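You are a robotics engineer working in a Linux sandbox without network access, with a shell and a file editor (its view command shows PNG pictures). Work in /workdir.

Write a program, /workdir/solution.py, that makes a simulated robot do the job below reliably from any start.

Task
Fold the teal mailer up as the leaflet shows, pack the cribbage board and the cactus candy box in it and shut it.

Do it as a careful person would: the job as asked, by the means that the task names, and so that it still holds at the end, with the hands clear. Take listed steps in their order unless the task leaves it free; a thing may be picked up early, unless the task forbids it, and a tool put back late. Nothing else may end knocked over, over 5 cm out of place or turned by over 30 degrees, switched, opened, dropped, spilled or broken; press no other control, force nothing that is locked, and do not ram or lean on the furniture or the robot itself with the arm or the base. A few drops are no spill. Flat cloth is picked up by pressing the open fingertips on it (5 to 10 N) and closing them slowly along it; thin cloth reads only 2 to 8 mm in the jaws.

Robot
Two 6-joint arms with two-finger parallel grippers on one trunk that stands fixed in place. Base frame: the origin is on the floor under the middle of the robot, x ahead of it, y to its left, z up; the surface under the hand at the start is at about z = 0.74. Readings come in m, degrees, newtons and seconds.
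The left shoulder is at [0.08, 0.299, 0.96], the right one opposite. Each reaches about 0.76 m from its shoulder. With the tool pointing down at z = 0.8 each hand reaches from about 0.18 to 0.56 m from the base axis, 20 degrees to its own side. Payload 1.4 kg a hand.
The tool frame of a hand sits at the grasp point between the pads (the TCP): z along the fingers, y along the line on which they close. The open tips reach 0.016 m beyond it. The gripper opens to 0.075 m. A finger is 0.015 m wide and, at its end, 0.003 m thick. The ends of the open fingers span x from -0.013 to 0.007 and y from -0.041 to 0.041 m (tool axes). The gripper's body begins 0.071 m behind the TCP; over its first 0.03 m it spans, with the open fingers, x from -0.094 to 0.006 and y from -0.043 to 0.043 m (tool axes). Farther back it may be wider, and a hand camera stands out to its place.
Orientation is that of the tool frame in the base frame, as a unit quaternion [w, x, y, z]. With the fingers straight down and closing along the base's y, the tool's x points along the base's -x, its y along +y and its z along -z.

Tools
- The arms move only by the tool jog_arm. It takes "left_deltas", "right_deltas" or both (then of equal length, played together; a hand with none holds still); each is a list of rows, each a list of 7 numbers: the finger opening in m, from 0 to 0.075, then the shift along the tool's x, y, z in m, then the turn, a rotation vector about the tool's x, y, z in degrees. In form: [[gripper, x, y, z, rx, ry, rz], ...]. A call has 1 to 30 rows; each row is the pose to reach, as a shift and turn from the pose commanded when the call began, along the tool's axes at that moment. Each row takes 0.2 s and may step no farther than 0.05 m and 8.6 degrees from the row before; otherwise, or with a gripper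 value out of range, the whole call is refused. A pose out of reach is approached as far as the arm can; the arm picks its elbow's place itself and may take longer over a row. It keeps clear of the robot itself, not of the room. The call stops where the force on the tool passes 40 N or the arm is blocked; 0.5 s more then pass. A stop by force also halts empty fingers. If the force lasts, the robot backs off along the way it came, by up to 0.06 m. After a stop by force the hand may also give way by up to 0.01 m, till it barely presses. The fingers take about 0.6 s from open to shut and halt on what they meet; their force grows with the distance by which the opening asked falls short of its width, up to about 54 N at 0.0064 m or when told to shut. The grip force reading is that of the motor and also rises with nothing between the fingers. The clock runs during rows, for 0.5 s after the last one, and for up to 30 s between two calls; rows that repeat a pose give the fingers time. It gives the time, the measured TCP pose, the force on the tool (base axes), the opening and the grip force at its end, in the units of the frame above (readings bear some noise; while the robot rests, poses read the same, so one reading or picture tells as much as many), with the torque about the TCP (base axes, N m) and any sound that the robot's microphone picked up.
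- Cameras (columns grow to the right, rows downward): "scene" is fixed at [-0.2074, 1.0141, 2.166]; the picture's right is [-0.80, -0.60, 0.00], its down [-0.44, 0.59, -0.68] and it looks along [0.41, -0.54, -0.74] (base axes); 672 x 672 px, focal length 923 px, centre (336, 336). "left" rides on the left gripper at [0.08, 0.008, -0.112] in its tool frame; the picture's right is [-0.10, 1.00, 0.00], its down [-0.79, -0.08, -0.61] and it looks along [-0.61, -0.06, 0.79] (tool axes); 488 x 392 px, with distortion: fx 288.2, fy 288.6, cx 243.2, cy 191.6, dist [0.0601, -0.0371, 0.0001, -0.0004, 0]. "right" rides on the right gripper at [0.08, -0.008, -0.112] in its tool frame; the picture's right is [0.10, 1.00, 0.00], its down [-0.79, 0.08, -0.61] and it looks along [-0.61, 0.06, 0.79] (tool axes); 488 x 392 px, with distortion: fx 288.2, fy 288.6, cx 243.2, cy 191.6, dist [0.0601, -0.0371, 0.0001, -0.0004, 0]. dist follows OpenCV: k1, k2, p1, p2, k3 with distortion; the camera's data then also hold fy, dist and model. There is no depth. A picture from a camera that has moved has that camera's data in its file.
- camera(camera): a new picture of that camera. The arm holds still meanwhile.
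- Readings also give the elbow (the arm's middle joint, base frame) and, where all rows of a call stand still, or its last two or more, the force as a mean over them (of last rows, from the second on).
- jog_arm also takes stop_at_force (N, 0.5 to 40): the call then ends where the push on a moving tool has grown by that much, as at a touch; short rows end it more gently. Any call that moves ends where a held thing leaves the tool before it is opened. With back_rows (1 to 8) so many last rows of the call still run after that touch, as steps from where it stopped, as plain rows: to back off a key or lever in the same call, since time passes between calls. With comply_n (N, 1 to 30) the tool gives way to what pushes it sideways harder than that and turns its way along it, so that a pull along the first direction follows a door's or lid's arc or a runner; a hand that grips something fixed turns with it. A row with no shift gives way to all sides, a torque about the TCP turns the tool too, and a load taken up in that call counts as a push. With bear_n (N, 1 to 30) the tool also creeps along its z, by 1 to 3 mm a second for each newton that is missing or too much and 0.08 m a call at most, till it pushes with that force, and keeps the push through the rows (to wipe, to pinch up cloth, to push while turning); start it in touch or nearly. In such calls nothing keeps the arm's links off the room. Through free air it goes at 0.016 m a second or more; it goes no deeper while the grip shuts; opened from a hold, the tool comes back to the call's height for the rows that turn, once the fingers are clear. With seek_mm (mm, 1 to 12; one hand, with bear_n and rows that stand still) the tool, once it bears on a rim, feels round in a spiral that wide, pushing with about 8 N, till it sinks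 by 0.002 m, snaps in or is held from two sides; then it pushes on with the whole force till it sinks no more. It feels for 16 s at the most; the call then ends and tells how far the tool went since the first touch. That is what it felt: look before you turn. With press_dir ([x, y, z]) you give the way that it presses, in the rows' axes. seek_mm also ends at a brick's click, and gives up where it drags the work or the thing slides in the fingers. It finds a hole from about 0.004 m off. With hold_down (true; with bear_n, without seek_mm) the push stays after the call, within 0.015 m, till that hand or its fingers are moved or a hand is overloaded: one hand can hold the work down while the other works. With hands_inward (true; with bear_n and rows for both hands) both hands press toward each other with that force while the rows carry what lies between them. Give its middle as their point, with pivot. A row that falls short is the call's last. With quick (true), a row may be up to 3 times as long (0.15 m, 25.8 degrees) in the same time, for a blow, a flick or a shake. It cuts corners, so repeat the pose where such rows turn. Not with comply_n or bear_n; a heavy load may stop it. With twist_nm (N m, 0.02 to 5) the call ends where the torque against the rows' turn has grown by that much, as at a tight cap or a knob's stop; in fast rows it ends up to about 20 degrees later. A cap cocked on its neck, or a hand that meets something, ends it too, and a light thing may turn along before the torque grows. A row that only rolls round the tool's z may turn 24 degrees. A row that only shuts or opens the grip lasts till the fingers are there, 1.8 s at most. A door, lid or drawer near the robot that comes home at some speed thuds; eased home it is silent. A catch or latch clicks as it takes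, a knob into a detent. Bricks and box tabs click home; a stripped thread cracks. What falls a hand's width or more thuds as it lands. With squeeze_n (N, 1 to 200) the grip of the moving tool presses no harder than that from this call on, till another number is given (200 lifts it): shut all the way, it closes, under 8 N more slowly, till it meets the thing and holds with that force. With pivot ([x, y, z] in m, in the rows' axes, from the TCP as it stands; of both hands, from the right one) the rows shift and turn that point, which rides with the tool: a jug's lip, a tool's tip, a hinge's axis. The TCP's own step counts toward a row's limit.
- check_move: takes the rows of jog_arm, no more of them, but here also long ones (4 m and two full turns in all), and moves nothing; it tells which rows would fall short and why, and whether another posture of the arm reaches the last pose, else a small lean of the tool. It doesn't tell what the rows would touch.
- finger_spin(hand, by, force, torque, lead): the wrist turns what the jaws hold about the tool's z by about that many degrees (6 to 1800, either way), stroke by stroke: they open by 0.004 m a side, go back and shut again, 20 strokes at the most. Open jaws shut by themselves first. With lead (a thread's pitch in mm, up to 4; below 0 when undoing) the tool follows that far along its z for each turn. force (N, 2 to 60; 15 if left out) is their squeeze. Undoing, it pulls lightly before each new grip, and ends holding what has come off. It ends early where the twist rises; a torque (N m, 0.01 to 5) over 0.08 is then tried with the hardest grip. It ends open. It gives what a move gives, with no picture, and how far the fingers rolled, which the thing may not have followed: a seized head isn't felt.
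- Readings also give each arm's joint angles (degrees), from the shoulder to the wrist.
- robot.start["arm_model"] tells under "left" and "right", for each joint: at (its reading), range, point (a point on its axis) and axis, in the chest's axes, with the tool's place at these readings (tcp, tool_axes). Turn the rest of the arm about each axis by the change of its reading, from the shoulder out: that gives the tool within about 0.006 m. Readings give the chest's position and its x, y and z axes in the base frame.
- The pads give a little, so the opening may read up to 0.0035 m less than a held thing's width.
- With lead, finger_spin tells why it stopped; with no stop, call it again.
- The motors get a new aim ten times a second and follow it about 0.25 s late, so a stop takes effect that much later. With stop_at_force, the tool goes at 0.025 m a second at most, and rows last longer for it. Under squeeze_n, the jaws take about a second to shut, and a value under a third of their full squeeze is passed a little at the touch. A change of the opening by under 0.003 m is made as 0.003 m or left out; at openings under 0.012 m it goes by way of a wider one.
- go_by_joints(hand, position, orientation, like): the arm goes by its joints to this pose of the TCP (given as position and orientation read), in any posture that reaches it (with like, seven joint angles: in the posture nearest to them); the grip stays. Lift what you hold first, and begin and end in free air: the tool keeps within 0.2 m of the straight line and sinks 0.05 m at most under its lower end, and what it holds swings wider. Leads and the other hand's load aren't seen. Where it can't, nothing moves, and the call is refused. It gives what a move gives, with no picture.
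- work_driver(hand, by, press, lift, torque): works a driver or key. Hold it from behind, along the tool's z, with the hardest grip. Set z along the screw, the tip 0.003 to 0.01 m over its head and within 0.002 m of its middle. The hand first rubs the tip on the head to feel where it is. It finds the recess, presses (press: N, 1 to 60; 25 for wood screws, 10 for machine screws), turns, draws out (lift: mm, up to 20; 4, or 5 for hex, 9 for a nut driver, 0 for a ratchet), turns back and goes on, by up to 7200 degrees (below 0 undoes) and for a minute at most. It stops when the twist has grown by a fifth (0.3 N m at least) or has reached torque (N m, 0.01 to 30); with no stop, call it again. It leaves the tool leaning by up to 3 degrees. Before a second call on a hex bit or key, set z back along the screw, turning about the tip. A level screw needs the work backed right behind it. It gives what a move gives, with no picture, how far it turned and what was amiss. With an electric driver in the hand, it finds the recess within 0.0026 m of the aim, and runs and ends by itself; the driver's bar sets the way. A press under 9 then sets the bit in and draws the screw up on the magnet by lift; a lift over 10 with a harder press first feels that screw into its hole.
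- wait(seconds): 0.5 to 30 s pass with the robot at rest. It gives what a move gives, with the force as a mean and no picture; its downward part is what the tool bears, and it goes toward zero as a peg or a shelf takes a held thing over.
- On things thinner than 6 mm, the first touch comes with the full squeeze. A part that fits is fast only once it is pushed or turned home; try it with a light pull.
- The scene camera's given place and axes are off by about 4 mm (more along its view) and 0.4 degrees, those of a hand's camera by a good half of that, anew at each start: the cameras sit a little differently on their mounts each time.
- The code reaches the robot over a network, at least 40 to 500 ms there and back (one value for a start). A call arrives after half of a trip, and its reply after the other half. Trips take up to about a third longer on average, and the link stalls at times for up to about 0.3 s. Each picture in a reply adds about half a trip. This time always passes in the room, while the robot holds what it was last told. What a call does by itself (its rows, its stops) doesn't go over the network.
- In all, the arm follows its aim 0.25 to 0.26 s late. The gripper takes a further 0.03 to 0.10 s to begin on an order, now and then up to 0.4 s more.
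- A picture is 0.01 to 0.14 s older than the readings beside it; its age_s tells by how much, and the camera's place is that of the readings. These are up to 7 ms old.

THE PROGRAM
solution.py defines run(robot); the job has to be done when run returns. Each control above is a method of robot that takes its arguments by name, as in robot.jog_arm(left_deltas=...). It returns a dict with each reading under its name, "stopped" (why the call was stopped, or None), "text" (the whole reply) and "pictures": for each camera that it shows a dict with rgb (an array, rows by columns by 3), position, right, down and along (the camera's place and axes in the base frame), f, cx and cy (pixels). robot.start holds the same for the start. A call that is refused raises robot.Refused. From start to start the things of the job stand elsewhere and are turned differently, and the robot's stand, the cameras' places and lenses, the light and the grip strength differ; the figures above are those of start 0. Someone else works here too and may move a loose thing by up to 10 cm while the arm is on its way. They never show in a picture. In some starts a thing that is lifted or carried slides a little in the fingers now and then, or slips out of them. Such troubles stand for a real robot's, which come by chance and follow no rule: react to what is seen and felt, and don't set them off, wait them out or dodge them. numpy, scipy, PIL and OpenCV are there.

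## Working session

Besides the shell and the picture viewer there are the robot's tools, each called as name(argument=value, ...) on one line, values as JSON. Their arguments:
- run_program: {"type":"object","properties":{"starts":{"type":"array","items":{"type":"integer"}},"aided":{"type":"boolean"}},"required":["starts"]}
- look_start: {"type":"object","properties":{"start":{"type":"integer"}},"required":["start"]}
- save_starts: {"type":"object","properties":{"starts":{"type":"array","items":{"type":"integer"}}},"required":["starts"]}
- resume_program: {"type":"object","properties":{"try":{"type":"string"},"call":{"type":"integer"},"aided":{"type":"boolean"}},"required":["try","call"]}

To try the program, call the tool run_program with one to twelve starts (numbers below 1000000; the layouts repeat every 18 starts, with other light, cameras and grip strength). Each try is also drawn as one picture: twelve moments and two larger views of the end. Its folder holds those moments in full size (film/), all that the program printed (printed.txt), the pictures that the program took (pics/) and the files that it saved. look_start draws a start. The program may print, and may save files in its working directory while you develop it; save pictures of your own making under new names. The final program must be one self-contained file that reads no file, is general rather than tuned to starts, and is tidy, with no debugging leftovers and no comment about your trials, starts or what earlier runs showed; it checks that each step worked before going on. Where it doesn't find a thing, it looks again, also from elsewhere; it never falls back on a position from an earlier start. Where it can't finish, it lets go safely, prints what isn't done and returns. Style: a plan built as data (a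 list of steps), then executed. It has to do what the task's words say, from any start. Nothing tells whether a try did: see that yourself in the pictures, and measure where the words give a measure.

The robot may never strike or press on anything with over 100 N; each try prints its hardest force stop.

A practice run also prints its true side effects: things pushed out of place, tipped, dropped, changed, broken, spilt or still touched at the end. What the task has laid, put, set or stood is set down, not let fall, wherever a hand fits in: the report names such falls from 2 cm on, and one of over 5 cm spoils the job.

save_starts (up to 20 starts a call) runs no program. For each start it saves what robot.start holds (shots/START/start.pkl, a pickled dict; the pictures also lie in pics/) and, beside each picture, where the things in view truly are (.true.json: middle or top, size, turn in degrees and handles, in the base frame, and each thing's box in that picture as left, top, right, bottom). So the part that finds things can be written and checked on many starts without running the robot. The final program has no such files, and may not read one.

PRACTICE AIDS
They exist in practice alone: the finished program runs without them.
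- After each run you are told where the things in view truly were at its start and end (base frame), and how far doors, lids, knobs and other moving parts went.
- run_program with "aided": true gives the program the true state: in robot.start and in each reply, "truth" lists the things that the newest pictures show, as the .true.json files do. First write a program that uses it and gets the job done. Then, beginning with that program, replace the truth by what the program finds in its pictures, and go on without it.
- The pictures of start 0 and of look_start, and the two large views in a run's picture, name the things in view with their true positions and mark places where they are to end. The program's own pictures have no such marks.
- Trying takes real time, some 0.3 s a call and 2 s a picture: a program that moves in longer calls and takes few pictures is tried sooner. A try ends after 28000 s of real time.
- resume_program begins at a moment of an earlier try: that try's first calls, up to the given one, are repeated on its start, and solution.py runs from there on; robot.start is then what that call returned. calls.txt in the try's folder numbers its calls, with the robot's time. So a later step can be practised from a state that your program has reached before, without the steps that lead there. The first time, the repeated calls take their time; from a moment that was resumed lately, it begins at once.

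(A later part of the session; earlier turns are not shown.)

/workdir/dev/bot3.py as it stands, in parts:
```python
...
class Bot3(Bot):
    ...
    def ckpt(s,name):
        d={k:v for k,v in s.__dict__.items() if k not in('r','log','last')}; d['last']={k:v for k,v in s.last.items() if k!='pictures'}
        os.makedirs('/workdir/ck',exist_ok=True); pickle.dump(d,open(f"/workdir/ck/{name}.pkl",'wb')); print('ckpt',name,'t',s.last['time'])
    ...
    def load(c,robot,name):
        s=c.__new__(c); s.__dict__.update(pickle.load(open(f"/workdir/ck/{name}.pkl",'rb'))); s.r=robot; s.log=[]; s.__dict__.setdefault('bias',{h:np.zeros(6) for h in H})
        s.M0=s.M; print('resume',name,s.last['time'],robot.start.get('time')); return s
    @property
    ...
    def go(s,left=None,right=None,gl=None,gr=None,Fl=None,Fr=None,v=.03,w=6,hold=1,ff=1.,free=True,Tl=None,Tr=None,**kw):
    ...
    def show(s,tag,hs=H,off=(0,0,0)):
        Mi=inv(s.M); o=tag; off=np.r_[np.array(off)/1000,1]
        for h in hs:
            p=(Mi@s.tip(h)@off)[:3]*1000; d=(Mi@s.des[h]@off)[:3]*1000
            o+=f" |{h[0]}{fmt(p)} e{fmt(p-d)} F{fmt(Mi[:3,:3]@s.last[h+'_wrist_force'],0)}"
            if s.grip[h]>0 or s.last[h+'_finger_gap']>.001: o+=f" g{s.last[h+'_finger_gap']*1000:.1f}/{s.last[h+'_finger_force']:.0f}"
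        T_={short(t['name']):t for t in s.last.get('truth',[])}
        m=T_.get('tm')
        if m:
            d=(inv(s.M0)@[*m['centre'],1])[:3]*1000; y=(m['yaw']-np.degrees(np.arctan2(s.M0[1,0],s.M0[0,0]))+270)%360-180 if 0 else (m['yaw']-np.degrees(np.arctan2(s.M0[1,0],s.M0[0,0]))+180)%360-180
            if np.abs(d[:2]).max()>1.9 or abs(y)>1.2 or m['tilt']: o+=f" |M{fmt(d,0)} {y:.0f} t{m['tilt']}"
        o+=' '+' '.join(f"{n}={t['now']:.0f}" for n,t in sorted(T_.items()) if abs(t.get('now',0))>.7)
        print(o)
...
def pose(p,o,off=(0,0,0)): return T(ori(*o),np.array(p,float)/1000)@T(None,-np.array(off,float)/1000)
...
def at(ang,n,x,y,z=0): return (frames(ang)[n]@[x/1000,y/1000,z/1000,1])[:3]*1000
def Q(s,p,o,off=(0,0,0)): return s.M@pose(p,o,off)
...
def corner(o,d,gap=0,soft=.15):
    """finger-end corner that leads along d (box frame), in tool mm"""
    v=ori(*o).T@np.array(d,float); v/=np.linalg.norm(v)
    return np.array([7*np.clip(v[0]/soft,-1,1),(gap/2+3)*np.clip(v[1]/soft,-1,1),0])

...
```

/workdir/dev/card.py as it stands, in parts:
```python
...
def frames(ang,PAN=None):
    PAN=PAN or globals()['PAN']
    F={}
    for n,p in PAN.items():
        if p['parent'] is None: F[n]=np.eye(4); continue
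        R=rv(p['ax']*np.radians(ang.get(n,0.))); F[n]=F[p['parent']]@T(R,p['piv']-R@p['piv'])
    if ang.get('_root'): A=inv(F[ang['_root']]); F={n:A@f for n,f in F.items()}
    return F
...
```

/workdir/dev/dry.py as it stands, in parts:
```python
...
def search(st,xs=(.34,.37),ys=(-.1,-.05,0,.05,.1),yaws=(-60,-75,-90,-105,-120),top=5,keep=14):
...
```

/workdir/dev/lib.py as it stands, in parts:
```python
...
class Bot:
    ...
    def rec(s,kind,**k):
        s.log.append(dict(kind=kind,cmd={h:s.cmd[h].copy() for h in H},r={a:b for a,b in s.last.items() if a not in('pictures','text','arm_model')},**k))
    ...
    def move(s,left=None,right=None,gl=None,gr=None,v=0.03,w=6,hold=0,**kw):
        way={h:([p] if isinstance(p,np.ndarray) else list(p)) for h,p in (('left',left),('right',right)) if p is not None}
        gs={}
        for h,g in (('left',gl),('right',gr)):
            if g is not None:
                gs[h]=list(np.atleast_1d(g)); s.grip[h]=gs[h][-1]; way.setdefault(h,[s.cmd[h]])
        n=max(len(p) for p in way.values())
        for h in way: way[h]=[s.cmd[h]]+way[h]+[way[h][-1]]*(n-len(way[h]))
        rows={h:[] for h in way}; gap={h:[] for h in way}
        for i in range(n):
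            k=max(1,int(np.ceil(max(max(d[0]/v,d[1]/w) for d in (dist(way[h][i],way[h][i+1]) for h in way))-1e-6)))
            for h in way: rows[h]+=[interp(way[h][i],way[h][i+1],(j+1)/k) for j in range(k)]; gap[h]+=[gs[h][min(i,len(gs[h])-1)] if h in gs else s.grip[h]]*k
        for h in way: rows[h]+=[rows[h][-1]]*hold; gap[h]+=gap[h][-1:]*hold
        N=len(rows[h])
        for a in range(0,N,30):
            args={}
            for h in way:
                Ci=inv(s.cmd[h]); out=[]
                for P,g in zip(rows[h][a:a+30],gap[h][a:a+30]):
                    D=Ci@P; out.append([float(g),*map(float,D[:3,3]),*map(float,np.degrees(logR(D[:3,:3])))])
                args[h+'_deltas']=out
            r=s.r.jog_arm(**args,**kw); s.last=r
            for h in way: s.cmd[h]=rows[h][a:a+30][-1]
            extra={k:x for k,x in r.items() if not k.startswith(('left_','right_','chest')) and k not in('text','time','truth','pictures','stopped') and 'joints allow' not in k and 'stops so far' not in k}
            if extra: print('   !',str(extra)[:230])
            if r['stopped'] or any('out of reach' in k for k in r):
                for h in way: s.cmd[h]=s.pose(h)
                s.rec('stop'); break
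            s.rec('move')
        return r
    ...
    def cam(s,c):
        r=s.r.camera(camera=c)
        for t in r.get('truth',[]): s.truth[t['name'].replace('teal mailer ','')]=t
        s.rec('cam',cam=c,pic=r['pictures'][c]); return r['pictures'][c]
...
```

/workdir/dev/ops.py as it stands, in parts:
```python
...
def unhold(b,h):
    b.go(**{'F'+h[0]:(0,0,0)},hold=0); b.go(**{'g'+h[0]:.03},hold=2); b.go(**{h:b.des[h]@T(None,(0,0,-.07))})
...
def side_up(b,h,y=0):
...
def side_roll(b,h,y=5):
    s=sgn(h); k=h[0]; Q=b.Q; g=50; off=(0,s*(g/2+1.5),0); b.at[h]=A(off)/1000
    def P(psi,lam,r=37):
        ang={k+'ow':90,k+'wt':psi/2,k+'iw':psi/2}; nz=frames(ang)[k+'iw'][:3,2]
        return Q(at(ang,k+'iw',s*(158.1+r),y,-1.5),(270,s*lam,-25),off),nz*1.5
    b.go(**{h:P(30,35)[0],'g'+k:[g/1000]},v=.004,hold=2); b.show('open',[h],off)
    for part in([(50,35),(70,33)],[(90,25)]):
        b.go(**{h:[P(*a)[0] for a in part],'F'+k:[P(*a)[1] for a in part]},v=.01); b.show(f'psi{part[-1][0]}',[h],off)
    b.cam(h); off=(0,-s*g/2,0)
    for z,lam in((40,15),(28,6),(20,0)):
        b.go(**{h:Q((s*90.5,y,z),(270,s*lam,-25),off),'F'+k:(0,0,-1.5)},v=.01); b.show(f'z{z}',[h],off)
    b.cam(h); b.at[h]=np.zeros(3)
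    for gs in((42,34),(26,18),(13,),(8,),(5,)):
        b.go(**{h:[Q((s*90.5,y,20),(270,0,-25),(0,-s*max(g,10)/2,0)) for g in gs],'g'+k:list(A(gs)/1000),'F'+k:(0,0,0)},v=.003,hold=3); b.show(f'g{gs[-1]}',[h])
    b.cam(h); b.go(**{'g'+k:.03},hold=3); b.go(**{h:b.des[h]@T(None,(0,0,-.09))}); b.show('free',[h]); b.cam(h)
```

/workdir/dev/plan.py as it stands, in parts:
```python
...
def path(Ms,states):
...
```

resume_program(try="050_start11", call=157, aided=true)

```text
start 11: the program ran to its end; ended at 410 s after 64 calls; force stops 0; side effects: prize box front is still touched; prize box right side is still touched; prize box right inner is still touched; picture: runs/054_start11/film.png
truly, at the start (base frame, m): teal mailer middle [0.408, 0.015, 0.741], turned -99.0 degrees; cribbage board middle [0.529, 0.264, 0.748], turned 51.0 degrees; teal mailer inside top [0.412, 0.014, 0.743], turned -99.0 degrees; cactus candy box middle [0.23, -0.163, 0.749], turned 91.0 degrees; teal mailer right front ear middle [0.31, -0.079, 0.741], turned to -0.0 degrees (shut 90.0, open 0.0); teal mailer right outer wall middle [0.389, -0.104, 0.741], turned to -0.0 degrees (shut 90.0, open 0.0); teal mailer right wall top middle [0.383, -0.138, 0.741], turned to -0.0 degrees (shut 90.0, open 0.0); teal mailer right inner wall middle [0.378, -0.172, 0.741], turned to -0.0 degrees (shut 90.0, open 0.0); teal mailer front wall middle [0.326, 0.028, 0.741], turned to 0.0 degrees (shut 90.0, open 0.0); teal mailer right back ear middle [0.471, -0.104, 0.741], turned to 0.0 degrees (shut 90.0, open 0.0); teal mailer back wall middle [0.49, 0.001, 0.741], turned to -0.0 degrees (shut 90.0, open 0.0); teal mailer left front ear middle [0.344, 0.134, 0.741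], turned to -0.0 degrees (shut 90.0, open 0.0); teal mailer right lid wing middle [0.554, -0.11, 0.741], turned to 0.0 degrees (shut 90.0, open 0.0); teal mailer left outer wall middle [0.427, 0.133, 0.741], turned to -0.0 degrees (shut 90.0, open 0.0); teal mailer lid middle [0.57, -0.011, 0.741], turned to -0.0 degrees (shut 90.0, open 0.0); teal mailer left back ear middle [0.505, 0.108, 0.741], turned to 0.0 degrees (shut 90.0, open 0.0)
truly, at the end (base frame, m): teal mailer middle [0.346, 0.074, 0.742], turned -89.0 degrees; cactus candy box middle [0.23, -0.163, 0.749], turned 91.0 degrees; teal mailer right inner wall middle [0.347, -0.003, 0.778], turned to 107.6 degrees (shut 90.0, open 0.0); teal mailer right outer wall middle [0.347, -0.015, 0.773], turned to 89.4 degrees (shut 90.0, open 0.0); teal mailer right front ear middle [0.318, -0.012, 0.771], turned to 89.4 degrees (shut 90.0, open 0.0); teal mailer right wall top middle [0.347, -0.012, 0.806], turned to 61.8 degrees (shut 90.0, open 0.0); teal mailer left front ear middle [0.316, 0.158, 0.772], turned to 89.5 degrees (shut 90.0, open 0.0); teal mailer right back ear middle [0.383, -0.011, 0.776], turned to 89.3 degrees (shut 90.0, open 0.0); teal mailer front wall middle [0.294, 0.073, 0.773], turned to 90.3 degrees (shut 90.0, open 0.0); teal mailer left outer wall middle [0.344, 0.194, 0.743], turned to 0.7 degrees (shut 90.0, open 0.0); teal mailer left back ear middle [0.381, 0.161, 0.777], turned to 85.1 degrees (shut 90.0, open 0.0); teal mailer back wall middle [0.404, 0.075, 0.773], turned to 76.9 degrees (shut 90.0, open 0.0); teal mailer right lid wing middle [0.425, -0.026, 0.851], turned to -0.6 degrees (shut 90.0, open 0.0); teal mailer lid middle [0.423, 0.074, 0.852], turned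 to -0.5 degrees (shut 90.0, open 0.0); teal mailer left lid wing middle [0.421, 0.174, 0.852], turned to 1.1 degrees (shut 90.0, open 0.0); teal mailer tuck flap middle [0.442, 0.074, 0.927], turned to 0.2 degrees (shut 90.0, open 0.0)
truly, parts that move: teal mailer right front ear turns from 90 (shut) to 0 (open) degrees: -0 at the start, -1.2 to 147.3 on the way, 89.4 at the end; teal mailer right outer wall turns from 90 (shut) to 0 (open) degrees: -0 at the start, -0 to 90.4 on the way, 89.4 at the end; teal mailer right wall top turns from 90 (shut) to 0 (open) degrees: -0 at the start, -0 to 70.2 on the way, 61.8 at the end; teal mailer right inner wall turns from 90 (shut) to 0 (open) degrees: -0 at the start, -0 to 107.6 on the way, 107.6 at the end; teal mailer front wall turns from 90 (shut) to 0 (open) degrees: 0 at the start, 0 to 92.7 on the way, 90.3 at the end; teal mailer right back ear turns from 90 (shut) to 0 (open) degrees: 0 at the start, -1.1 to 139.2 on the way, 89.3 at the end; teal mailer back wall turns from 90 (shut) to 0 (open) degrees: -0 at the start, -0 to 87.7 on the way, 76.9 at the end; teal mailer left front ear turns from 90 (shut) to 0 (open) degrees: -0 at the start, -0 to 89.6 on the way, 89.5 at the end
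0 bw=78 fw=89 lbe=85 lfe=90 liw=1 lwt=1 rbe=82 rfe=87
carried |l[-48.0 -58.3 30.1] e[-3.4 -4.6 -2.6] F[1 1 1] g2.2/54 |M[1 -7 2] -0 t0 bw=77 fw=90 lbe=85 lfe=90 liw=1 llw=1 low=1 lwt=1 rbe=82 rfe=87
  look29 r 204/263 chi6 [-2.7 10.7 -1.1] 
ckpt j t 383.9
  look30 r 298/378 chi2 [1.0 0.1 0.4] 
tilt |l[-51.4 -49.9 36.0] e[-2.3 -1.3 -1.7] F[-0 0 -0] g2.2/53 |M[-1 -3 13] 1 t7 bw=77 fw=90 lbe=85 lfe=90 liw=1 llw=1 low=6 lwt=1 rfe=87
under |r[198.0 -1.4 3.1] e[1.0 -1.4 -0.9] F[1 0 -0] |M[-1 -2 13] 1 t7 bw=77 fw=90 lbe=85 lfe=90 liw=1 low=6 lwt=1 rbe=82 rfe=87
down |l[-52.1 -51.9 30.8] e[-7.3 -3.2 -1.9] F[-2 -1 4] g2.2/53 |M[-6 -3 2] 1 t0 bw=77 fw=90 lbe=85 lfe=90 liw=1 llw=1 low=1 lwt=1 rbe=82 rfe=87 riw=4 row=8 rwt=5
w30 |r[176.3 -2.0 58.3] e[-0.2 -2.0 -2.0] F[1 1 -3] |M[-5 -4 2] 1 t0 bw=77 fw=90 lbe=85 lfe=90 liw=1 low=1 lwt=1 rbe=82 rfe=87 riw=9 row=26 rwt=10
w60 |r[131.2 -0.7 96.2] e[1.3 -0.7 -1.8] F[1 1 -0] |M[-5 -4 2] 1 t0 bw=77 fw=90 lbe=85 lfe=90 liw=1 low=1 lwt=1 rbe=82 rfe=87 riw=6 row=58 rwt=7
w90 |r[75.1 1.1 104.9] e[1.6 1.1 -0.1] F[1 -1 -1] |M[-5 -3 2] 1 t0 bw=76 fw=90 lbe=85 lfe=90 low=1 lwt=1 rbe=90 rfe=90 riw=6 row=90 rwt=6
open |r[69.0 7.0 105.9] e[-1.7 2.0 1.3] F[1 0 2] g49.8/0 |M[-5 -3 2] 1 t0 bw=76 fw=90 lbe=85 lfe=90 low=1 lwt=1 rbe=90 rfe=90 riw=12 row=90 rwt=15
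psi70 |r[49.7 5.6 90.3] e[-1.0 0.6 4.8] F[1 -1 2] g50.1/0 |M[-5 -3 2] 1 t0 bw=76 fw=90 lbe=85 lfe=90 low=1 lwt=1 rbe=91 rfe=90 riw=17 row=90 rwt=43
psi90 |r[44.2 5.7 77.8] e[-2.3 0.7 5.5] F[1 -1 3] g50.1/1 |M[-5 -3 2] 1 t0 bw=76 fw=90 lbe=85 lfe=90 low=1 lwt=1 rbe=93 rfe=90 riw=22 row=90 rwt=58
z40 |r[88.7 8.8 45.0] e[-1.8 3.8 5.0] F[2 1 3] g50.1/0 |M[-5 -3 2] 1 t0 bw=76 fw=90 lbe=85 lfe=90 low=1 lwt=1 rbe=95 rfe=90 riw=42 row=90 rwt=68
z28 |r[85.6 8.7 33.1] e[-4.9 3.7 5.1] F[1 -0 3] g50.1/0 |M[-5 -3 2] 1 t0 bw=77 fw=90 lbe=85 lfe=90 low=1 lwt=1 rbe=94 rfe=89 riw=58 row=89 rwt=70
z20 |r[85.6 7.6 24.4] e[-4.9 2.6 4.4] F[1 -0 2] g50.1/0 |M[-5 -3 2] 1 t0 bw=77 fw=90 lbe=85 lfe=90 low=1 lwt=1 rbe=92 rfe=89 riw=71 row=89 rwt=68
g34 |r[69.6 9.0 22.6] e[-3.9 4.0 2.6] F[-1 1 1] g33.0/1 |M[-5 -3 2] 1 t0 bw=77 fw=90 lbe=85 lfe=90 low=1 lwt=1 rbe=91 rfe=89 riw=89 row=90 rwt=65
   ! {'stopped in row 6 (right hand)': 'the held thing left the tool; the commanded pose is now the measured one'}
STOP |l[-50.5 -52.5 30.7] e[-5.7 -3.9 -1.9] F[-0 -2 2] g2.2/53 |r[78.3 7.3 22.1] e[-3.2 2.3 2.1] F[-2 1 1] g17.6/5 |M[-4 -4 2] 1 t0 bw=77 fw=90 lbe=85 lfe=90 lwt=1 rbe=89 rfe=89 riw=107 row=89 rwt=62
ABORT
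```

```bash
cd /workdir; grep -n "ckpt\|BAD\|warn\|STOP\|nudge\|off \|free\|look" runs/054_start11/printed.txt | cut -c1-150 | head -30; awk '$4=="camera"' runs/054_start11/calls.txt | tail -12 | tr '\n' ';'; tail -1 runs/054_start11/calls.txt; ls runs/054_start11/pics/*.png | tail -8; python3 dev/mont.py 054_start11 0 999 3 1.0 right >/dev/null; cat dev/mont.py
```

```text
2:  look25 l 198/263 chi13 [-1.6 2.2 -0.8] 
6:  look26 l 125/210 chi19 [-2.0 -1.3 -1.0] 
8:  look27 r 176/230 chi3 [0.3 2.5 -0.9] 
9:   warn rstand=5()
15:free |r[156.0 27.8 74.6] e[1.0 0.9 0.7] F[1 0 0] bw=71 fw=90 lbe=85 lfe=90 liw=1 llw=1 rbe=82 rfe=-1 rlw=1
16:   warn rstand=-13()
17:   warn rstand=-6()
18:nudge |r[75.5 63.4 44.7] e[3.4 3.0 -3.0] F[6 2 0] |M[-2 -0 2] 2 t0 bw=88 fw=91 lbe=85 lfe=90 llw=1 rbe=82 rfe=-1 rlw=-3
19:   warn rstand=-9()
20:off |M[-3 1 1] 2 t0 bw=80 fw=91 lbe=85 lfe=90 liw=1 llw=1 rbe=82
22:  look28 r 147/186 chi4 [3.4 -0.6 -2.0] 
28:free |r[138.0 -29.4 82.3] e[2.2 -0.3 -0.4] F[-0 -0 -1] |M[-6 2 2] 1 t0 bw=78 fw=89 lbe=85 lfe=90 liw=1 lwt=1 rbe=82 rfe=87
30:  look29 r 204/263 chi6 [-2.7 10.7 -1.1] 
31:ckpt j t 383.9
32:  look30 r 298/378 chi2 [1.0 0.1 0.4] 
47:STOP |l[-50.5 -52.5 30.7] e[-5.7 -3.9 -1.9] F[-0 -2 2] g2.2/53 |r[78.3 7.3 22.1] e[-3.2 2.3 2.1] F[-2 1 1] g17.6/5 |M[-4 -4 2] 1 t0 bw=77 fw=90 lbe
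172 324.2 s camera;176 331.4 s camera;187 358.6 s camera;189 360.7 s camera;193 366.9 s camera;200 384.0 s camera;201 384.4 s camera;203 386.2 s camera;206 389.9 s camera;211 397.0 s camera;215 402.4 s camera;219 406.4 s camera;221 410.1 s jog_arm
runs/054_start11/pics/236_right.png
runs/054_start11/pics/244_right.png
runs/054_start11/pics/245_scene.png
runs/054_start11/pics/247_right.png
runs/054_start11/pics/250_right.png
runs/054_start11/pics/255_right.png
runs/054_start11/pics/259_right.png
runs/054_start11/pics/264_right.png
import sys,glob,os
from PIL import Image,ImageDraw
def mont(files,out,cols=3,scale=1.0):
    ims=[Image.open(f).convert('RGB') for f in files]
    w=int(488*scale);h=int(392*scale)
    if all(i.size[0]==i.size[1] for i in ims): h=w
    W=Image.new('RGB',(w*cols,h*((len(ims)+cols-1)//cols)))
    for k,(i,f) in enumerate(zip(ims,files)):
        s=min(w/i.size[0],h/i.size[1]); i=i.resize((int(i.size[0]*s),int(i.size[1]*s)),Image.LANCZOS)
        ImageDraw.Draw(i).text((3,3),os.path.basename(f)[:-4],fill=(255,255,0))
        W.paste(i,(w*(k%cols),h*(k//cols)))
    W.save(out)
if __name__=='__main__':
    # mont.py run first last cols scale [pattern]
    d=sorted(glob.glob(f'/workdir/runs/{sys.argv[1]}*'))[-1]
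    a,b=int(sys.argv[2]),int(sys.argv[3])
    pat=sys.argv[6] if len(sys.argv)>6 else ''
    fs=[f for f in sorted(glob.glob(d+'/pics/*.png')) if a<=int(os.path.basename(f).split('_')[0])<=b and pat in os.path.basename(f)]
    print(len(fs),[os.path.basename(f)[:-4] for f in fs])
    mont(fs,'/workdir/pics/m.png',int(sys.argv[4]),float(sys.argv[5]))
```

```bash
cd /workdir; python3 dev/mont.py 054_start11 244 999 3 1.0 right
```

```text
6 ['244_right', '247_right', '250_right', '255_right', '259_right', '264_right']
```

View /workdir/pics/m.png

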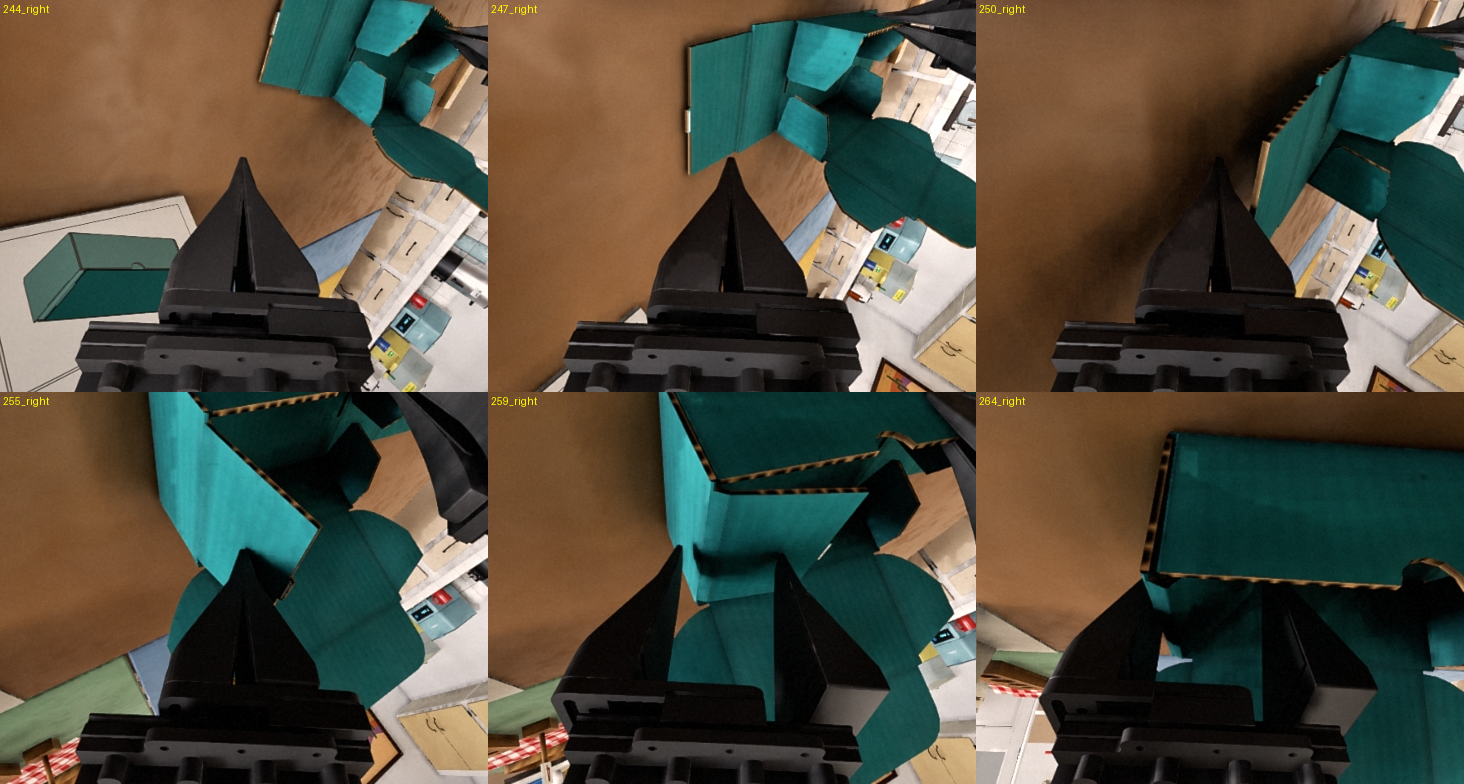

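```bash
cd /workdir; python3 - <<'E'
s=open('dev/lib.py').read()
s=s.replace("""        for a in range(0,N,30):
            args={}""","""        nxt=0
        while nxt<N:
            a=nxt; nxt+=30; args={}""")
s=s.replace("""            if r['stopped'] or any(""","""            if r['stopped'] and 'held thing' in r['text']:
                import re
                for h in way: s.cmd[h]=s.pose(h)
                nxt=a+int(re.search(r'stopped in row (\\d+)',r['text']).group(1)); s.rec('move'); continue
            if r['stopped'] or any(""")
open('dev/lib.py','w').write(s)
s=open('dev/bot3.py').read()
s=s.replace("""o+=' '+' '.join(f"{n}={t['now']:.0f}" for n,t in sorted(T_.items()) if abs(t.get('now',0))>.7)""",
"""old=s.__dict__.setdefault('shown',{}); ch={n:t['now'] for n,t in sorted(T_.items()) if 'now' in t and abs(t['now']-old.get(n,0))>1.6}; old.update(ch)
        o+=' '+' '.join(f"{n}={v:.0f}" for n,v in ch.items())""")
s=s.replace("""if np.abs(d[:2]).max()>1.9 or abs(y)>1.2 or m['tilt']:""","""if np.abs(d[:2]).max()>3.9 or abs(y)>1.6 or m['tilt']:""")
s=s.replace("s.M0=s.M; print('resume'","s.M0=s.M; s.shown={}; print('resume'")
open('dev/bot3.py','w').write(s)
E
cat > solution.py <<'E'
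import sys; sys.path.insert(0,'/workdir/dev')
from ops import *
@guarded
def run(robot):
    b=Bot3.load(robot,'j'); Q=b.Q
    side_up(b,R); side_roll(b,R); b.cam('scene')
E
```

```text
(no output)
```

resume_program(try="054_start11", call=201, aided=true)

```text
start 11: the program ran to its end; ended at 419 s after 29 calls; force stops 0; side effects: prize box front is still touched; picture: runs/055_start11/film.png
truly, at the start (base frame, m): teal mailer middle [0.408, 0.015, 0.741], turned -99.0 degrees; cribbage board middle [0.529, 0.264, 0.748], turned 51.0 degrees; teal mailer inside top [0.412, 0.014, 0.743], turned -99.0 degrees; cactus candy box middle [0.23, -0.163, 0.749], turned 91.0 degrees; teal mailer right front ear middle [0.31, -0.079, 0.741], turned to -0.0 degrees (shut 90.0, open 0.0); teal mailer right outer wall middle [0.389, -0.104, 0.741], turned to -0.0 degrees (shut 90.0, open 0.0); teal mailer right wall top middle [0.383, -0.138, 0.741], turned to -0.0 degrees (shut 90.0, open 0.0); teal mailer right inner wall middle [0.378, -0.172, 0.741], turned to -0.0 degrees (shut 90.0, open 0.0); teal mailer front wall middle [0.326, 0.028, 0.741], turned to 0.0 degrees (shut 90.0, open 0.0); teal mailer right back ear middle [0.471, -0.104, 0.741], turned to 0.0 degrees (shut 90.0, open 0.0); teal mailer back wall middle [0.49, 0.001, 0.741], turned to -0.0 degrees (shut 90.0, open 0.0); teal mailer left front ear middle [0.344, 0.134, 0.741], turned to -0.0 degrees (shut 90.0, open 0.0); teal mailer right lid wing middle [0.554, -0.11, 0.741], turned to 0.0 degrees (shut 90.0, open 0.0); teal mailer left outer wall middle [0.427, 0.133, 0.741], turned to -0.0 degrees (shut 90.0, open 0.0); teal mailer lid middle [0.57, -0.011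, 0.741], turned to -0.0 degrees (shut 90.0, open 0.0); teal mailer left back ear middle [0.505, 0.108, 0.741], turned to 0.0 degrees (shut 90.0, open 0.0)
truly, at the end (base frame, m): teal mailer middle [0.342, 0.07, 0.742], turned -90.0 degrees; cribbage board middle [0.336, 0.454, 0.748], turned -1.0 degrees; teal mailer inside top [0.346, 0.07, 0.744], turned -90.0 degrees; cactus candy box middle [0.23, -0.163, 0.749], turned 91.0 degrees; teal mailer left front ear middle [0.314, 0.155, 0.772], turned to 89.4 degrees (shut 90.0, open 0.0); teal mailer front wall middle [0.291, 0.07, 0.774], turned to 90.3 degrees (shut 90.0, open 0.0); teal mailer right inner wall middle [0.342, -0.029, 0.811], turned to 68.8 degrees (shut 90.0, open 0.0); teal mailer right wall top middle [0.342, -0.057, 0.796], turned to 36.3 degrees (shut 90.0, open 0.0); teal mailer right front ear middle [0.313, -0.016, 0.773], turned to 86.8 degrees (shut 90.0, open 0.0); teal mailer left outer wall middle [0.342, 0.19, 0.742], turned to 0.8 degrees (shut 90.0, open 0.0); teal mailer left back ear middle [0.378, 0.157, 0.776], turned to 85.0 degrees (shut 90.0, open 0.0); teal mailer right outer wall middle [0.342, -0.038, 0.768], turned to 51.5 degrees (shut 90.0, open 0.0); teal mailer right back ear middle [0.378, -0.018, 0.777], turned to 81.7 degrees (shut 90.0, open 0.0); teal mailer left wall top middle [0.342, 0.225, 0.743], turned to 1.0 degrees (shut 90.0, open 0.0); teal mailer right lid wing middle [0.419, -0.03, 0.852], turned to -0.6 degrees (shut 90.0, open 0.0); teal mailer back wall middle [0.4, 0.07, 0.773], turned to 77.7 degrees (shut 90.0, open 0.0)
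truly, parts that move: teal mailer right front ear turns from 90 (shut) to 0 (open) degrees: -0 at the start, -1.2 to 147.3 on the way, 86.8 at the end; teal mailer right outer wall turns from 90 (shut) to 0 (open) degrees: -0 at the start, -0 to 90.4 on the way, 51.5 at the end; teal mailer right wall top turns from 90 (shut) to 0 (open) degrees: -0 at the start, -0 to 70.4 on the way, 36.3 at the end; teal mailer right inner wall turns from 90 (shut) to 0 (open) degrees: -0 at the start, -0 to 120.5 on the way, 68.8 at the end; teal mailer front wall turns from 90 (shut) to 0 (open) degrees: 0 at the start, 0 to 92.7 on the way, 90.3 at the end; teal mailer right back ear turns from 90 (shut) to 0 (open) degrees: 0 at the start, -1.1 to 139.2 on the way, 81.7 at the end; teal mailer back wall turns from 90 (shut) to 0 (open) degrees: -0 at the start, -0 to 87.7 on the way, 77.7 at the end; teal mailer left front ear turns from 90 (shut) to 0 (open) degrees: -0 at the start, -0 to 89.6 on the way, 89.4 at the end
resume j 383.9 384.4
  look30 r 303/378 chi2 [1.2 0.1 0.2] 
tilt |l[-51.1 -52.0 36.5] e[-2.0 -3.3 -1.2] F[-0 0 -0] g2.2/53 |M[-3 0 13] 1 t7 bw=77 fw=90 lbe=85 lfe=90 low=6 rfe=87
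under |r[198.5 -1.3 2.9] e[1.5 -1.3 -1.1] F[0 -0 -1] |M[-3 0 13] 1 t7 rbe=82
down |l[-53.2 -52.2 31.2] e[-8.4 -3.5 -1.4] F[-3 -1 5] g2.2/53 |M[-9 1 2] 2 t1 low=1 riw=4 row=8 rwt=4
w30 |r[176.2 -0.8 58.0] e[-0.3 -0.8 -2.2] F[1 1 -1] |M[-8 1 2] 2 t0 riw=9 row=25 rwt=10
w60 |r[129.8 0.1 97.2] e[-0.1 0.1 -0.8] F[2 1 0] |M[-8 1 2] 2 t0 riw=7 row=59 rwt=8
w90 |r[74.2 0.9 105.2] e[0.7 0.9 0.2] F[1 -1 -0] |M[-8 1 2] 2 t0 rbe=90 rfe=90 row=90
open |r[68.5 7.1 106.7] e[-2.1 2.1 2.1] F[1 0 1] g49.8/0 |M[-8 1 2] 2 t0 riw=12 rwt=14
psi70 |r[48.7 5.4 90.9] e[-1.9 0.4 5.4] F[1 -1 3] g50.1/0 |M[-8 1 2] 2 t0 riw=16 rwt=43
psi90 |r[43.2 5.9 78.3] e[-3.2 0.9 6.0] F[1 -1 2] g50.1/0 |M[-8 1 2] 2 t0 rbe=93 riw=21 rwt=58
z40 |r[88.3 8.8 44.4] e[-2.2 3.8 4.4] F[2 -1 2] g49.8/1 |M[-8 1 2] 2 t0 rbe=95 riw=43 rwt=67
z28 |r[84.8 9.3 31.5] e[-5.7 4.3 3.5] F[1 -1 2] g50.1/0 |M[-8 1 2] 2 t0 rbe=93 riw=59 rwt=70
z20 |r[86.1 8.2 23.1] e[-4.4 3.2 3.1] F[1 -0 2] g50.1/0 |M[-8 1 2] 2 t0 riw=72 rwt=68
g34 |r[68.8 10.0 21.5] e[-4.7 5.0 1.5] F[-1 1 1] g33.6/1 |M[-7 1 2] 2 t0 rbe=90 riw=89 rwt=65
g18 |r[78.2 6.7 21.0] e[-3.3 1.7 1.0] F[-0 1 1] g17.1/4 |M[-6 -1 2] 2 t0 riw=109 rwt=61
   ! {'stopped in row 3 (right hand)': 'the held thing left the tool; the commanded pose is now the measured one'}
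g13 |r[81.4 5.6 21.0] e[-2.6 0.6 1.0] F[-1 1 -0] g12.6/8 |M[-5 -2 2] 1 t0 riw=114
g8 |r[83.6 5.2 20.9] e[-1.9 0.2 0.9] F[-2 -0 0] g9.0/10 riw=120 rwt=59
g5 |r[83.8 5.1 20.9] e[-1.7 0.1 0.9] F[-1 1 0] g8.4/29 
free |r[97.7 -36.2 98.3] e[12.2 -3.2 -3.3] F[1 -0 -1] g30.5/0 |M[-2 -3 2] 1 t1 rbe=82 rfe=87 riw=69 row=52 rwt=36
```

```bash
cd /workdir; python3 - <<'E'
s=open('dev/ops.py').read()
s=s.replace("for gs in((42,34),(26,18),(13,),(8,),(5,)):","for gs in((42,34),(26,18),(13,)):")
s=s.replace("""    b.cam(h); b.go(**{'g'+k:.03},hold=3); b.go(**{h:b.des[h]@T(None,(0,0,-.09))}); b.show('free',[h]); b.cam(h)
""","")
open('dev/ops.py','w').write(s)
E
cat > solution.py <<'E'
import sys; sys.path.insert(0,'/workdir/dev')
from ops import *
@guarded
def run(robot):
    b=Bot3.load(robot,'j'); Q=b.Q; sh=b.show; b.show=lambda *a:0
    side_up(b,R); side_roll(b,R); del b.show; b.cam(L); b.ckpt('k'); b.show('k',[R])
    G=b.des[R]; dn=lambda d:T(None,(0,0,-d/1000))@G
    b.go(gr=.008,hold=3); b.show('g8',[R])
    b.go(right=dn(4),Fr=(0,0,-12),hold=2); b.show('down',[R]); b.go(right=dn(8),Fr=(0,0,-18),hold=2); b.show('down',[R])
    b.go(right=dn(3),Fr=(0,0,-3),gr=.012,hold=3); b.show('g12',[R])
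    unhold(b,L); b.show('unhold',[R]); s=-1; h=L; o=(255,-58,8)
    def P(a): ang=dict(bw=a); nz=frames(ang)['bw'][:3,2]; return b.Q(at(ang,'bw',s*72,51.5+48),o,corner(o,nz))
    b.go(left=[b.Q((s*170,40,80),o),b.Q((s*150,95,55),o),P(60)],gl=0); b.go(left=P(92),Fl=(0,-1.5,0),v=.008,hold=2); b.show('nudge'); b.cam(L)
    b.go(gr=.008,hold=3); b.show('g8',[R])
    b.go(right=dn(10),Fr=(0,0,-15),hold=2); b.show('down',[R])
    b.go(left=P(60),Fl=(0,0,0),Fr=(0,0,0)); b.go(gr=.03,hold=3); b.show('open',[R]); b.go(right=G@T(None,(0,0,-.09))); b.show('free',[R]); b.cam(R)
E
```

```text
(no output)
```

resume_program(try="054_start11", call=201, aided=true)

```text
start 11: the program ran to its end; ended at 418 s after 27 calls; force stops 0; side effects: prize box front is still touched; prize box right side is still touched; prize box right inner is still touched; picture: runs/056_start11/film.png
truly, at the start (base frame, m): teal mailer middle [0.408, 0.015, 0.741], turned -99.0 degrees; cribbage board middle [0.529, 0.264, 0.748], turned 51.0 degrees; teal mailer inside top [0.412, 0.014, 0.743], turned -99.0 degrees; cactus candy box middle [0.23, -0.163, 0.749], turned 91.0 degrees; teal mailer right front ear middle [0.31, -0.079, 0.741], turned to -0.0 degrees (shut 90.0, open 0.0); teal mailer right outer wall middle [0.389, -0.104, 0.741], turned to -0.0 degrees (shut 90.0, open 0.0); teal mailer right wall top middle [0.383, -0.138, 0.741], turned to -0.0 degrees (shut 90.0, open 0.0); teal mailer right inner wall middle [0.378, -0.172, 0.741], turned to -0.0 degrees (shut 90.0, open 0.0); teal mailer front wall middle [0.326, 0.028, 0.741], turned to 0.0 degrees (shut 90.0, open 0.0); teal mailer right back ear middle [0.471, -0.104, 0.741], turned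 to 0.0 degrees (shut 90.0, open 0.0); teal mailer back wall middle [0.49, 0.001, 0.741], turned to -0.0 degrees (shut 90.0, open 0.0); teal mailer left front ear middle [0.344, 0.134, 0.741], turned to -0.0 degrees (shut 90.0, open 0.0); teal mailer right lid wing middle [0.554, -0.11, 0.741], turned to 0.0 degrees (shut 90.0, open 0.0); teal mailer left outer wall middle [0.427, 0.133, 0.741], turned to -0.0 degrees (shut 90.0, open 0.0); teal mailer lid middle [0.57, -0.011, 0.741], turned to -0.0 degrees (shut 90.0, open 0.0); teal mailer left back ear middle [0.505, 0.108, 0.741], turned to 0.0 degrees (shut 90.0, open 0.0)
truly, at the end (base frame, m): teal mailer middle [0.343, 0.073, 0.742], turned -90.0 degrees; cactus candy box middle [0.23, -0.163, 0.749], turned 91.0 degrees; teal mailer right outer wall middle [0.343, -0.015, 0.773], turned to 90.4 degrees (shut 90.0, open 0.0); teal mailer right inner wall middle [0.343, -0.009, 0.777], turned to 120.3 degrees (shut 90.0, open 0.0); teal mailer right front ear middle [0.315, -0.012, 0.771], turned to 89.9 degrees (shut 90.0, open 0.0); teal mailer left front ear middle [0.314, 0.158, 0.772], turned to 89.5 degrees (shut 90.0, open 0.0); teal mailer right wall top middle [0.343, -0.012, 0.806], turned to 59.2 degrees (shut 90.0, open 0.0); teal mailer right back ear middle [0.379, -0.012, 0.775], turned to 89.9 degrees (shut 90.0, open 0.0); teal mailer front wall middle [0.292, 0.073, 0.773], turned to 90.5 degrees (shut 90.0, open 0.0); teal mailer left outer wall middle [0.343, 0.193, 0.742], turned to 0.7 degrees (shut 90.0, open 0.0); teal mailer left back ear middle [0.378, 0.159, 0.776], turned to 85.1 degrees (shut 90.0, open 0.0); teal mailer back wall middle [0.401, 0.073, 0.773], turned to 78.3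 degrees (shut 90.0, open 0.0); teal mailer right lid wing middle [0.418, -0.028, 0.852], turned to -0.6 degrees (shut 90.0, open 0.0); teal mailer lid middle [0.418, 0.073, 0.852], turned to -0.5 degrees (shut 90.0, open 0.0); teal mailer left lid wing middle [0.417, 0.173, 0.852], turned to 1.1 degrees (shut 90.0, open 0.0); teal mailer tuck flap middle [0.434, 0.072, 0.928], turned to 0.2 degrees (shut 90.0, open 0.0)
truly, parts that move: teal mailer right front ear turns from 90 (shut) to 0 (open) degrees: -0 at the start, -0 to 90.1 on the way, 89.9 at the end; teal mailer right outer wall turns from 90 (shut) to 0 (open) degrees: -0 at the start, -0 to 90.4 on the way, 90.4 at the end; teal mailer right wall top turns from 90 (shut) to 0 (open) degrees: -0 at the start, -0 to 69.7 on the way, 59.2 at the end; teal mailer right inner wall turns from 90 (shut) to 0 (open) degrees: -0 at the start, -0 to 120.3 on the way, 120.3 at the end; teal mailer front wall turns from 90 (shut) to 0 (open) degrees: 0 at the start, 0 to 90.5 on the way, 90.5 at the end; teal mailer right back ear turns from 90 (shut) to 0 (open) degrees: 0 at the start, 0 to 95.7 on the way, 89.9 at the end; teal mailer back wall turns from 90 (shut) to 0 (open) degrees: -0 at the start, -0 to 78.3 on the way, 78.3 at the end; teal mailer left front ear turns from 90 (shut) to 0 (open) degrees: -0 at the start, -0 to 89.5 on the way, 89.5 at the end
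resume j 383.9 384.4
  look30 r 301/377 chi3 [1.0 -0.0 0.2] 
   ! {'stopped in row 6 (right hand)': 'the held thing left the tool; the commanded pose is now the measured one'}
   ! {'stopped in row 3 (right hand)': 'the held thing left the tool; the commanded pose is now the measured one'}
ckpt k t 412.8
k |r[81.5 6.0 21.4] e[-2.5 1.0 1.4] F[-1 0 -0] g12.6/8 |M[-5 -2 2] 2 t0 bw=77 fw=90 lbe=85 lfe=90 rbe=90 rfe=90 riw=114 row=90 rwt=60
g8 |r[82.9 5.2 21.3] e[-1.1 0.2 1.3] F[-0 0 0] g9.0/10 |M[-5 -2 2] 1 t0 riw=120
down |r[84.6 2.3 15.6] e[0.6 -2.7 -0.4] F[-1 0 12] g9.0/10 |M[-5 -2 2] 1 t0 
   ! {'right hand out of reach, approached as far as the arm can': "row 3 (row 3: the arm would meet the robot's body; short by 0.01 m and 2.0 degrees)"}
STOP |l[-50.5 -53.9 30.4] e[-5.6 -5.3 -2.2] F[0 0 0] g2.2/53 |r[85.4 1.1 8.3] e[1.5 -3.9 -3.7] F[-3 1 13] g9.0/11 |M[-5 -2 2] 1 t0 
ABORT
```

```bash
cd /workdir; grep -n camera runs/056_start11/calls.txt | tail -1; cat > solution.py <<'E'
import sys; sys.path.insert(0,'/workdir/dev')
from ops import *
@guarded
def run(robot):
    b=Bot3.load(robot,'k'); Q=b.Q
    G=b.des[R]; dn=lambda d:T(None,(0,0,-d/1000))@G
    b.go(gr=.017,Fr=(0,0,-3),hold=3); b.show('g17',[R])
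    unhold(b,L); b.show('unhold',[R]); s=-1; h=L; o=(255,-58,8)
    def P(a): ang=dict(bw=a); nz=frames(ang)['bw'][:3,2]; return b.Q(at(ang,'bw',s*72,51.5+48),o,corner(o,nz))
    b.go(left=[b.Q((s*170,40,80),o),b.Q((s*150,95,55),o),P(60)],gl=0); b.go(left=P(92),Fl=(0,-1.5,0),v=.008,hold=2); b.show('nudge'); b.cam(L)
    b.go(gr=.013,hold=3); b.show('g13',[R])
    b.go(right=dn(5),hold=2); b.show('down',[R])
    b.go(gr=.009,hold=3); b.show('g9',[R])
    b.go(left=P(60),Fl=(0,0,0),Fr=(0,0,0)); b.go(gr=.03,hold=3); b.show('open',[R]); b.go(right=G@T(None,(0,0,-.09))); b.show('free',[R]); b.cam(R)
E
```

```text
225:225 412.9 s camera
```

resume_program(try="056_start11", call=225, aided=true)

```text
start 11: the program ran to its end; ended at 436 s after 14 calls; force stops 0; side effects: prize box right side is still touched; prize box right inner is still touched; prize box front is still touched; picture: runs/057_start11/film.png
truly, at the start (base frame, m): teal mailer middle [0.408, 0.015, 0.741], turned -99.0 degrees; cribbage board middle [0.529, 0.264, 0.748], turned 51.0 degrees; teal mailer inside top [0.412, 0.014, 0.743], turned -99.0 degrees; cactus candy box middle [0.23, -0.163, 0.749], turned 91.0 degrees; teal mailer right front ear middle [0.31, -0.079, 0.741], turned to -0.0 degrees (shut 90.0, open 0.0); teal mailer right outer wall middle [0.389, -0.104, 0.741], turned to -0.0 degrees (shut 90.0, open 0.0); teal mailer right wall top middle [0.383, -0.138, 0.741], turned to -0.0 degrees (shut 90.0, open 0.0); teal mailer right inner wall middle [0.378, -0.172, 0.741], turned to -0.0 degrees (shut 90.0, open 0.0); teal mailer front wall middle [0.326, 0.028, 0.741], turned to 0.0 degrees (shut 90.0, open 0.0); teal mailer right back ear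 middle [0.471, -0.104, 0.741], turned to 0.0 degrees (shut 90.0, open 0.0); teal mailer back wall middle [0.49, 0.001, 0.741], turned to -0.0 degrees (shut 90.0, open 0.0); teal mailer left front ear middle [0.344, 0.134, 0.741], turned to -0.0 degrees (shut 90.0, open 0.0); teal mailer right lid wing middle [0.554, -0.11, 0.741], turned to 0.0 degrees (shut 90.0, open 0.0); teal mailer left outer wall middle [0.427, 0.133, 0.741], turned to -0.0 degrees (shut 90.0, open 0.0); teal mailer lid middle [0.57, -0.011, 0.741], turned to -0.0 degrees (shut 90.0, open 0.0); teal mailer left back ear middle [0.505, 0.108, 0.741], turned to 0.0 degrees (shut 90.0, open 0.0)
truly, at the end (base frame, m): teal mailer middle [0.302, 0.052, 0.809], turned -85.0 degrees; cribbage board middle [0.336, 0.454, 0.748], turned -1.0 degrees; teal mailer inside top [0.307, 0.052, 0.809], turned -85.0 degrees; cactus candy box middle [0.23, -0.163, 0.749], turned 91.0 degrees; teal mailer right outer wall middle [0.322, -0.026, 0.859], turned to 89.1 degrees (shut 90.0, open 0.0); teal mailer right inner wall middle [0.323, -0.008, 0.861], turned to 107.6 degrees (shut 90.0, open 0.0); teal mailer right front ear middle [0.291, -0.021, 0.874], turned to 89.2 degrees (shut 90.0, open 0.0); teal mailer right wall top middle [0.335, -0.015, 0.888], turned to 51.1 degrees (shut 90.0, open 0.0); teal mailer right back ear middle [0.354, -0.023, 0.846], turned to 89.2 degrees (shut 90.0, open 0.0); teal mailer left lid wing middle [0.404, 0.175, 0.854], turned to 1.4 degrees (shut 90.0, open 0.0); teal mailer front wall middle [0.262, 0.061, 0.859], turned to 79.6 degrees (shut 90.0, open 0.0); teal mailer left back ear middle [0.341, 0.144, 0.804], turned to 84.9 degrees (shut 90.0, open 0.0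); teal mailer back wall middle [0.367, 0.058, 0.814], turned to 79.0 degrees (shut 90.0, open 0.0); teal mailer lid middle [0.413, 0.078, 0.878], turned to 0.5 degrees (shut 90.0, open 0.0); teal mailer right lid wing middle [0.421, -0.018, 0.902], turned to -0.6 degrees (shut 90.0, open 0.0); teal mailer left outer wall middle [0.293, 0.168, 0.78], turned to 1.3 degrees (shut 90.0, open 0.0)
truly, parts that move: teal mailer right front ear turns from 90 (shut) to 0 (open) degrees: -0 at the start, -0 to 90.1 on the way, 89.2 at the end; teal mailer right outer wall turns from 90 (shut) to 0 (open) degrees: -0 at the start, -0 to 90.4 on the way, 89.1 at the end; teal mailer right wall top turns from 90 (shut) to 0 (open) degrees: -0 at the start, -0 to 69.7 on the way, 51.1 at the end; teal mailer right inner wall turns from 90 (shut) to 0 (open) degrees: -0 at the start, -0 to 120 on the way, 107.6 at the end; teal mailer front wall turns from 90 (shut) to 0 (open) degrees: 0 at the start, 0 to 90.5 on the way, 79.6 at the end; teal mailer right back ear turns from 90 (shut) to 0 (open) degrees: 0 at the start, 0 to 95.7 on the way, 89.2 at the end; teal mailer back wall turns from 90 (shut) to 0 (open) degrees: -0 at the start, -0 to 79 on the way, 79 at the end; teal mailer left front ear turns from 90 (shut) to 0 (open) degrees: -0 at the start, -0 to 89.5 on the way, 89.3 at the end
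resume k 412.8 412.9
g17 |r[80.4 4.9 20.8] e[-3.6 -0.1 0.8] F[-2 0 1] g16.8/2 bw=78 fw=90 lbe=85 lfe=90 rbe=89 rfe=90 riw=112 row=90 rwt=59
unhold |r[85.3 0.8 19.3] e[1.3 -4.2 -0.7] F[-2 -0 2] g16.8/2 |M[2 -5 1] -0 t0 fw=86
nudge |l[-69.1 52.6 46.6] e[3.0 -6.2 -1.2] F[-1 1 -0] |r[88.8 -2.1 18.1] e[4.8 -7.1 -1.9] F[-1 0 1] g16.8/1 |M[5 -12 1] 5 t0 llw=2 riw=114
g13 |r[90.0 -3.1 17.8] e[6.0 -8.1 -2.2] F[0 0 2] g12.0/1 |M[4 -14 1] 4 t0 riw=118
down |r[93.7 -5.1 8.3] e[9.7 -10.1 -6.7] F[-1 0 2] g12.0/1 |M[7 -13 1] 4 t0 
   ! {'stopped in row 4 (right hand)': 'the held thing left the tool; the commanded pose is now the measured one'}
g9 |r[91.8 -5.5 8.7] e[7.8 -10.5 -6.3] F[1 -1 2] g8.7/53 |M[5 -12 2] 3 t0 llw=4 riw=120
open |r[93.2 -3.2 8.5] e[9.2 -8.2 -6.5] F[-0 -1 0] g30.0/1 |M[15 -10 1] 3 t0 llw=1 riw=108 rwt=53
free |r[87.5 -29.1 102.9] e[3.5 3.9 1.3] F[1 1 -1] g30.0/1 |M[18 -42 69] 6 t28 fw=80 rwt=51
```

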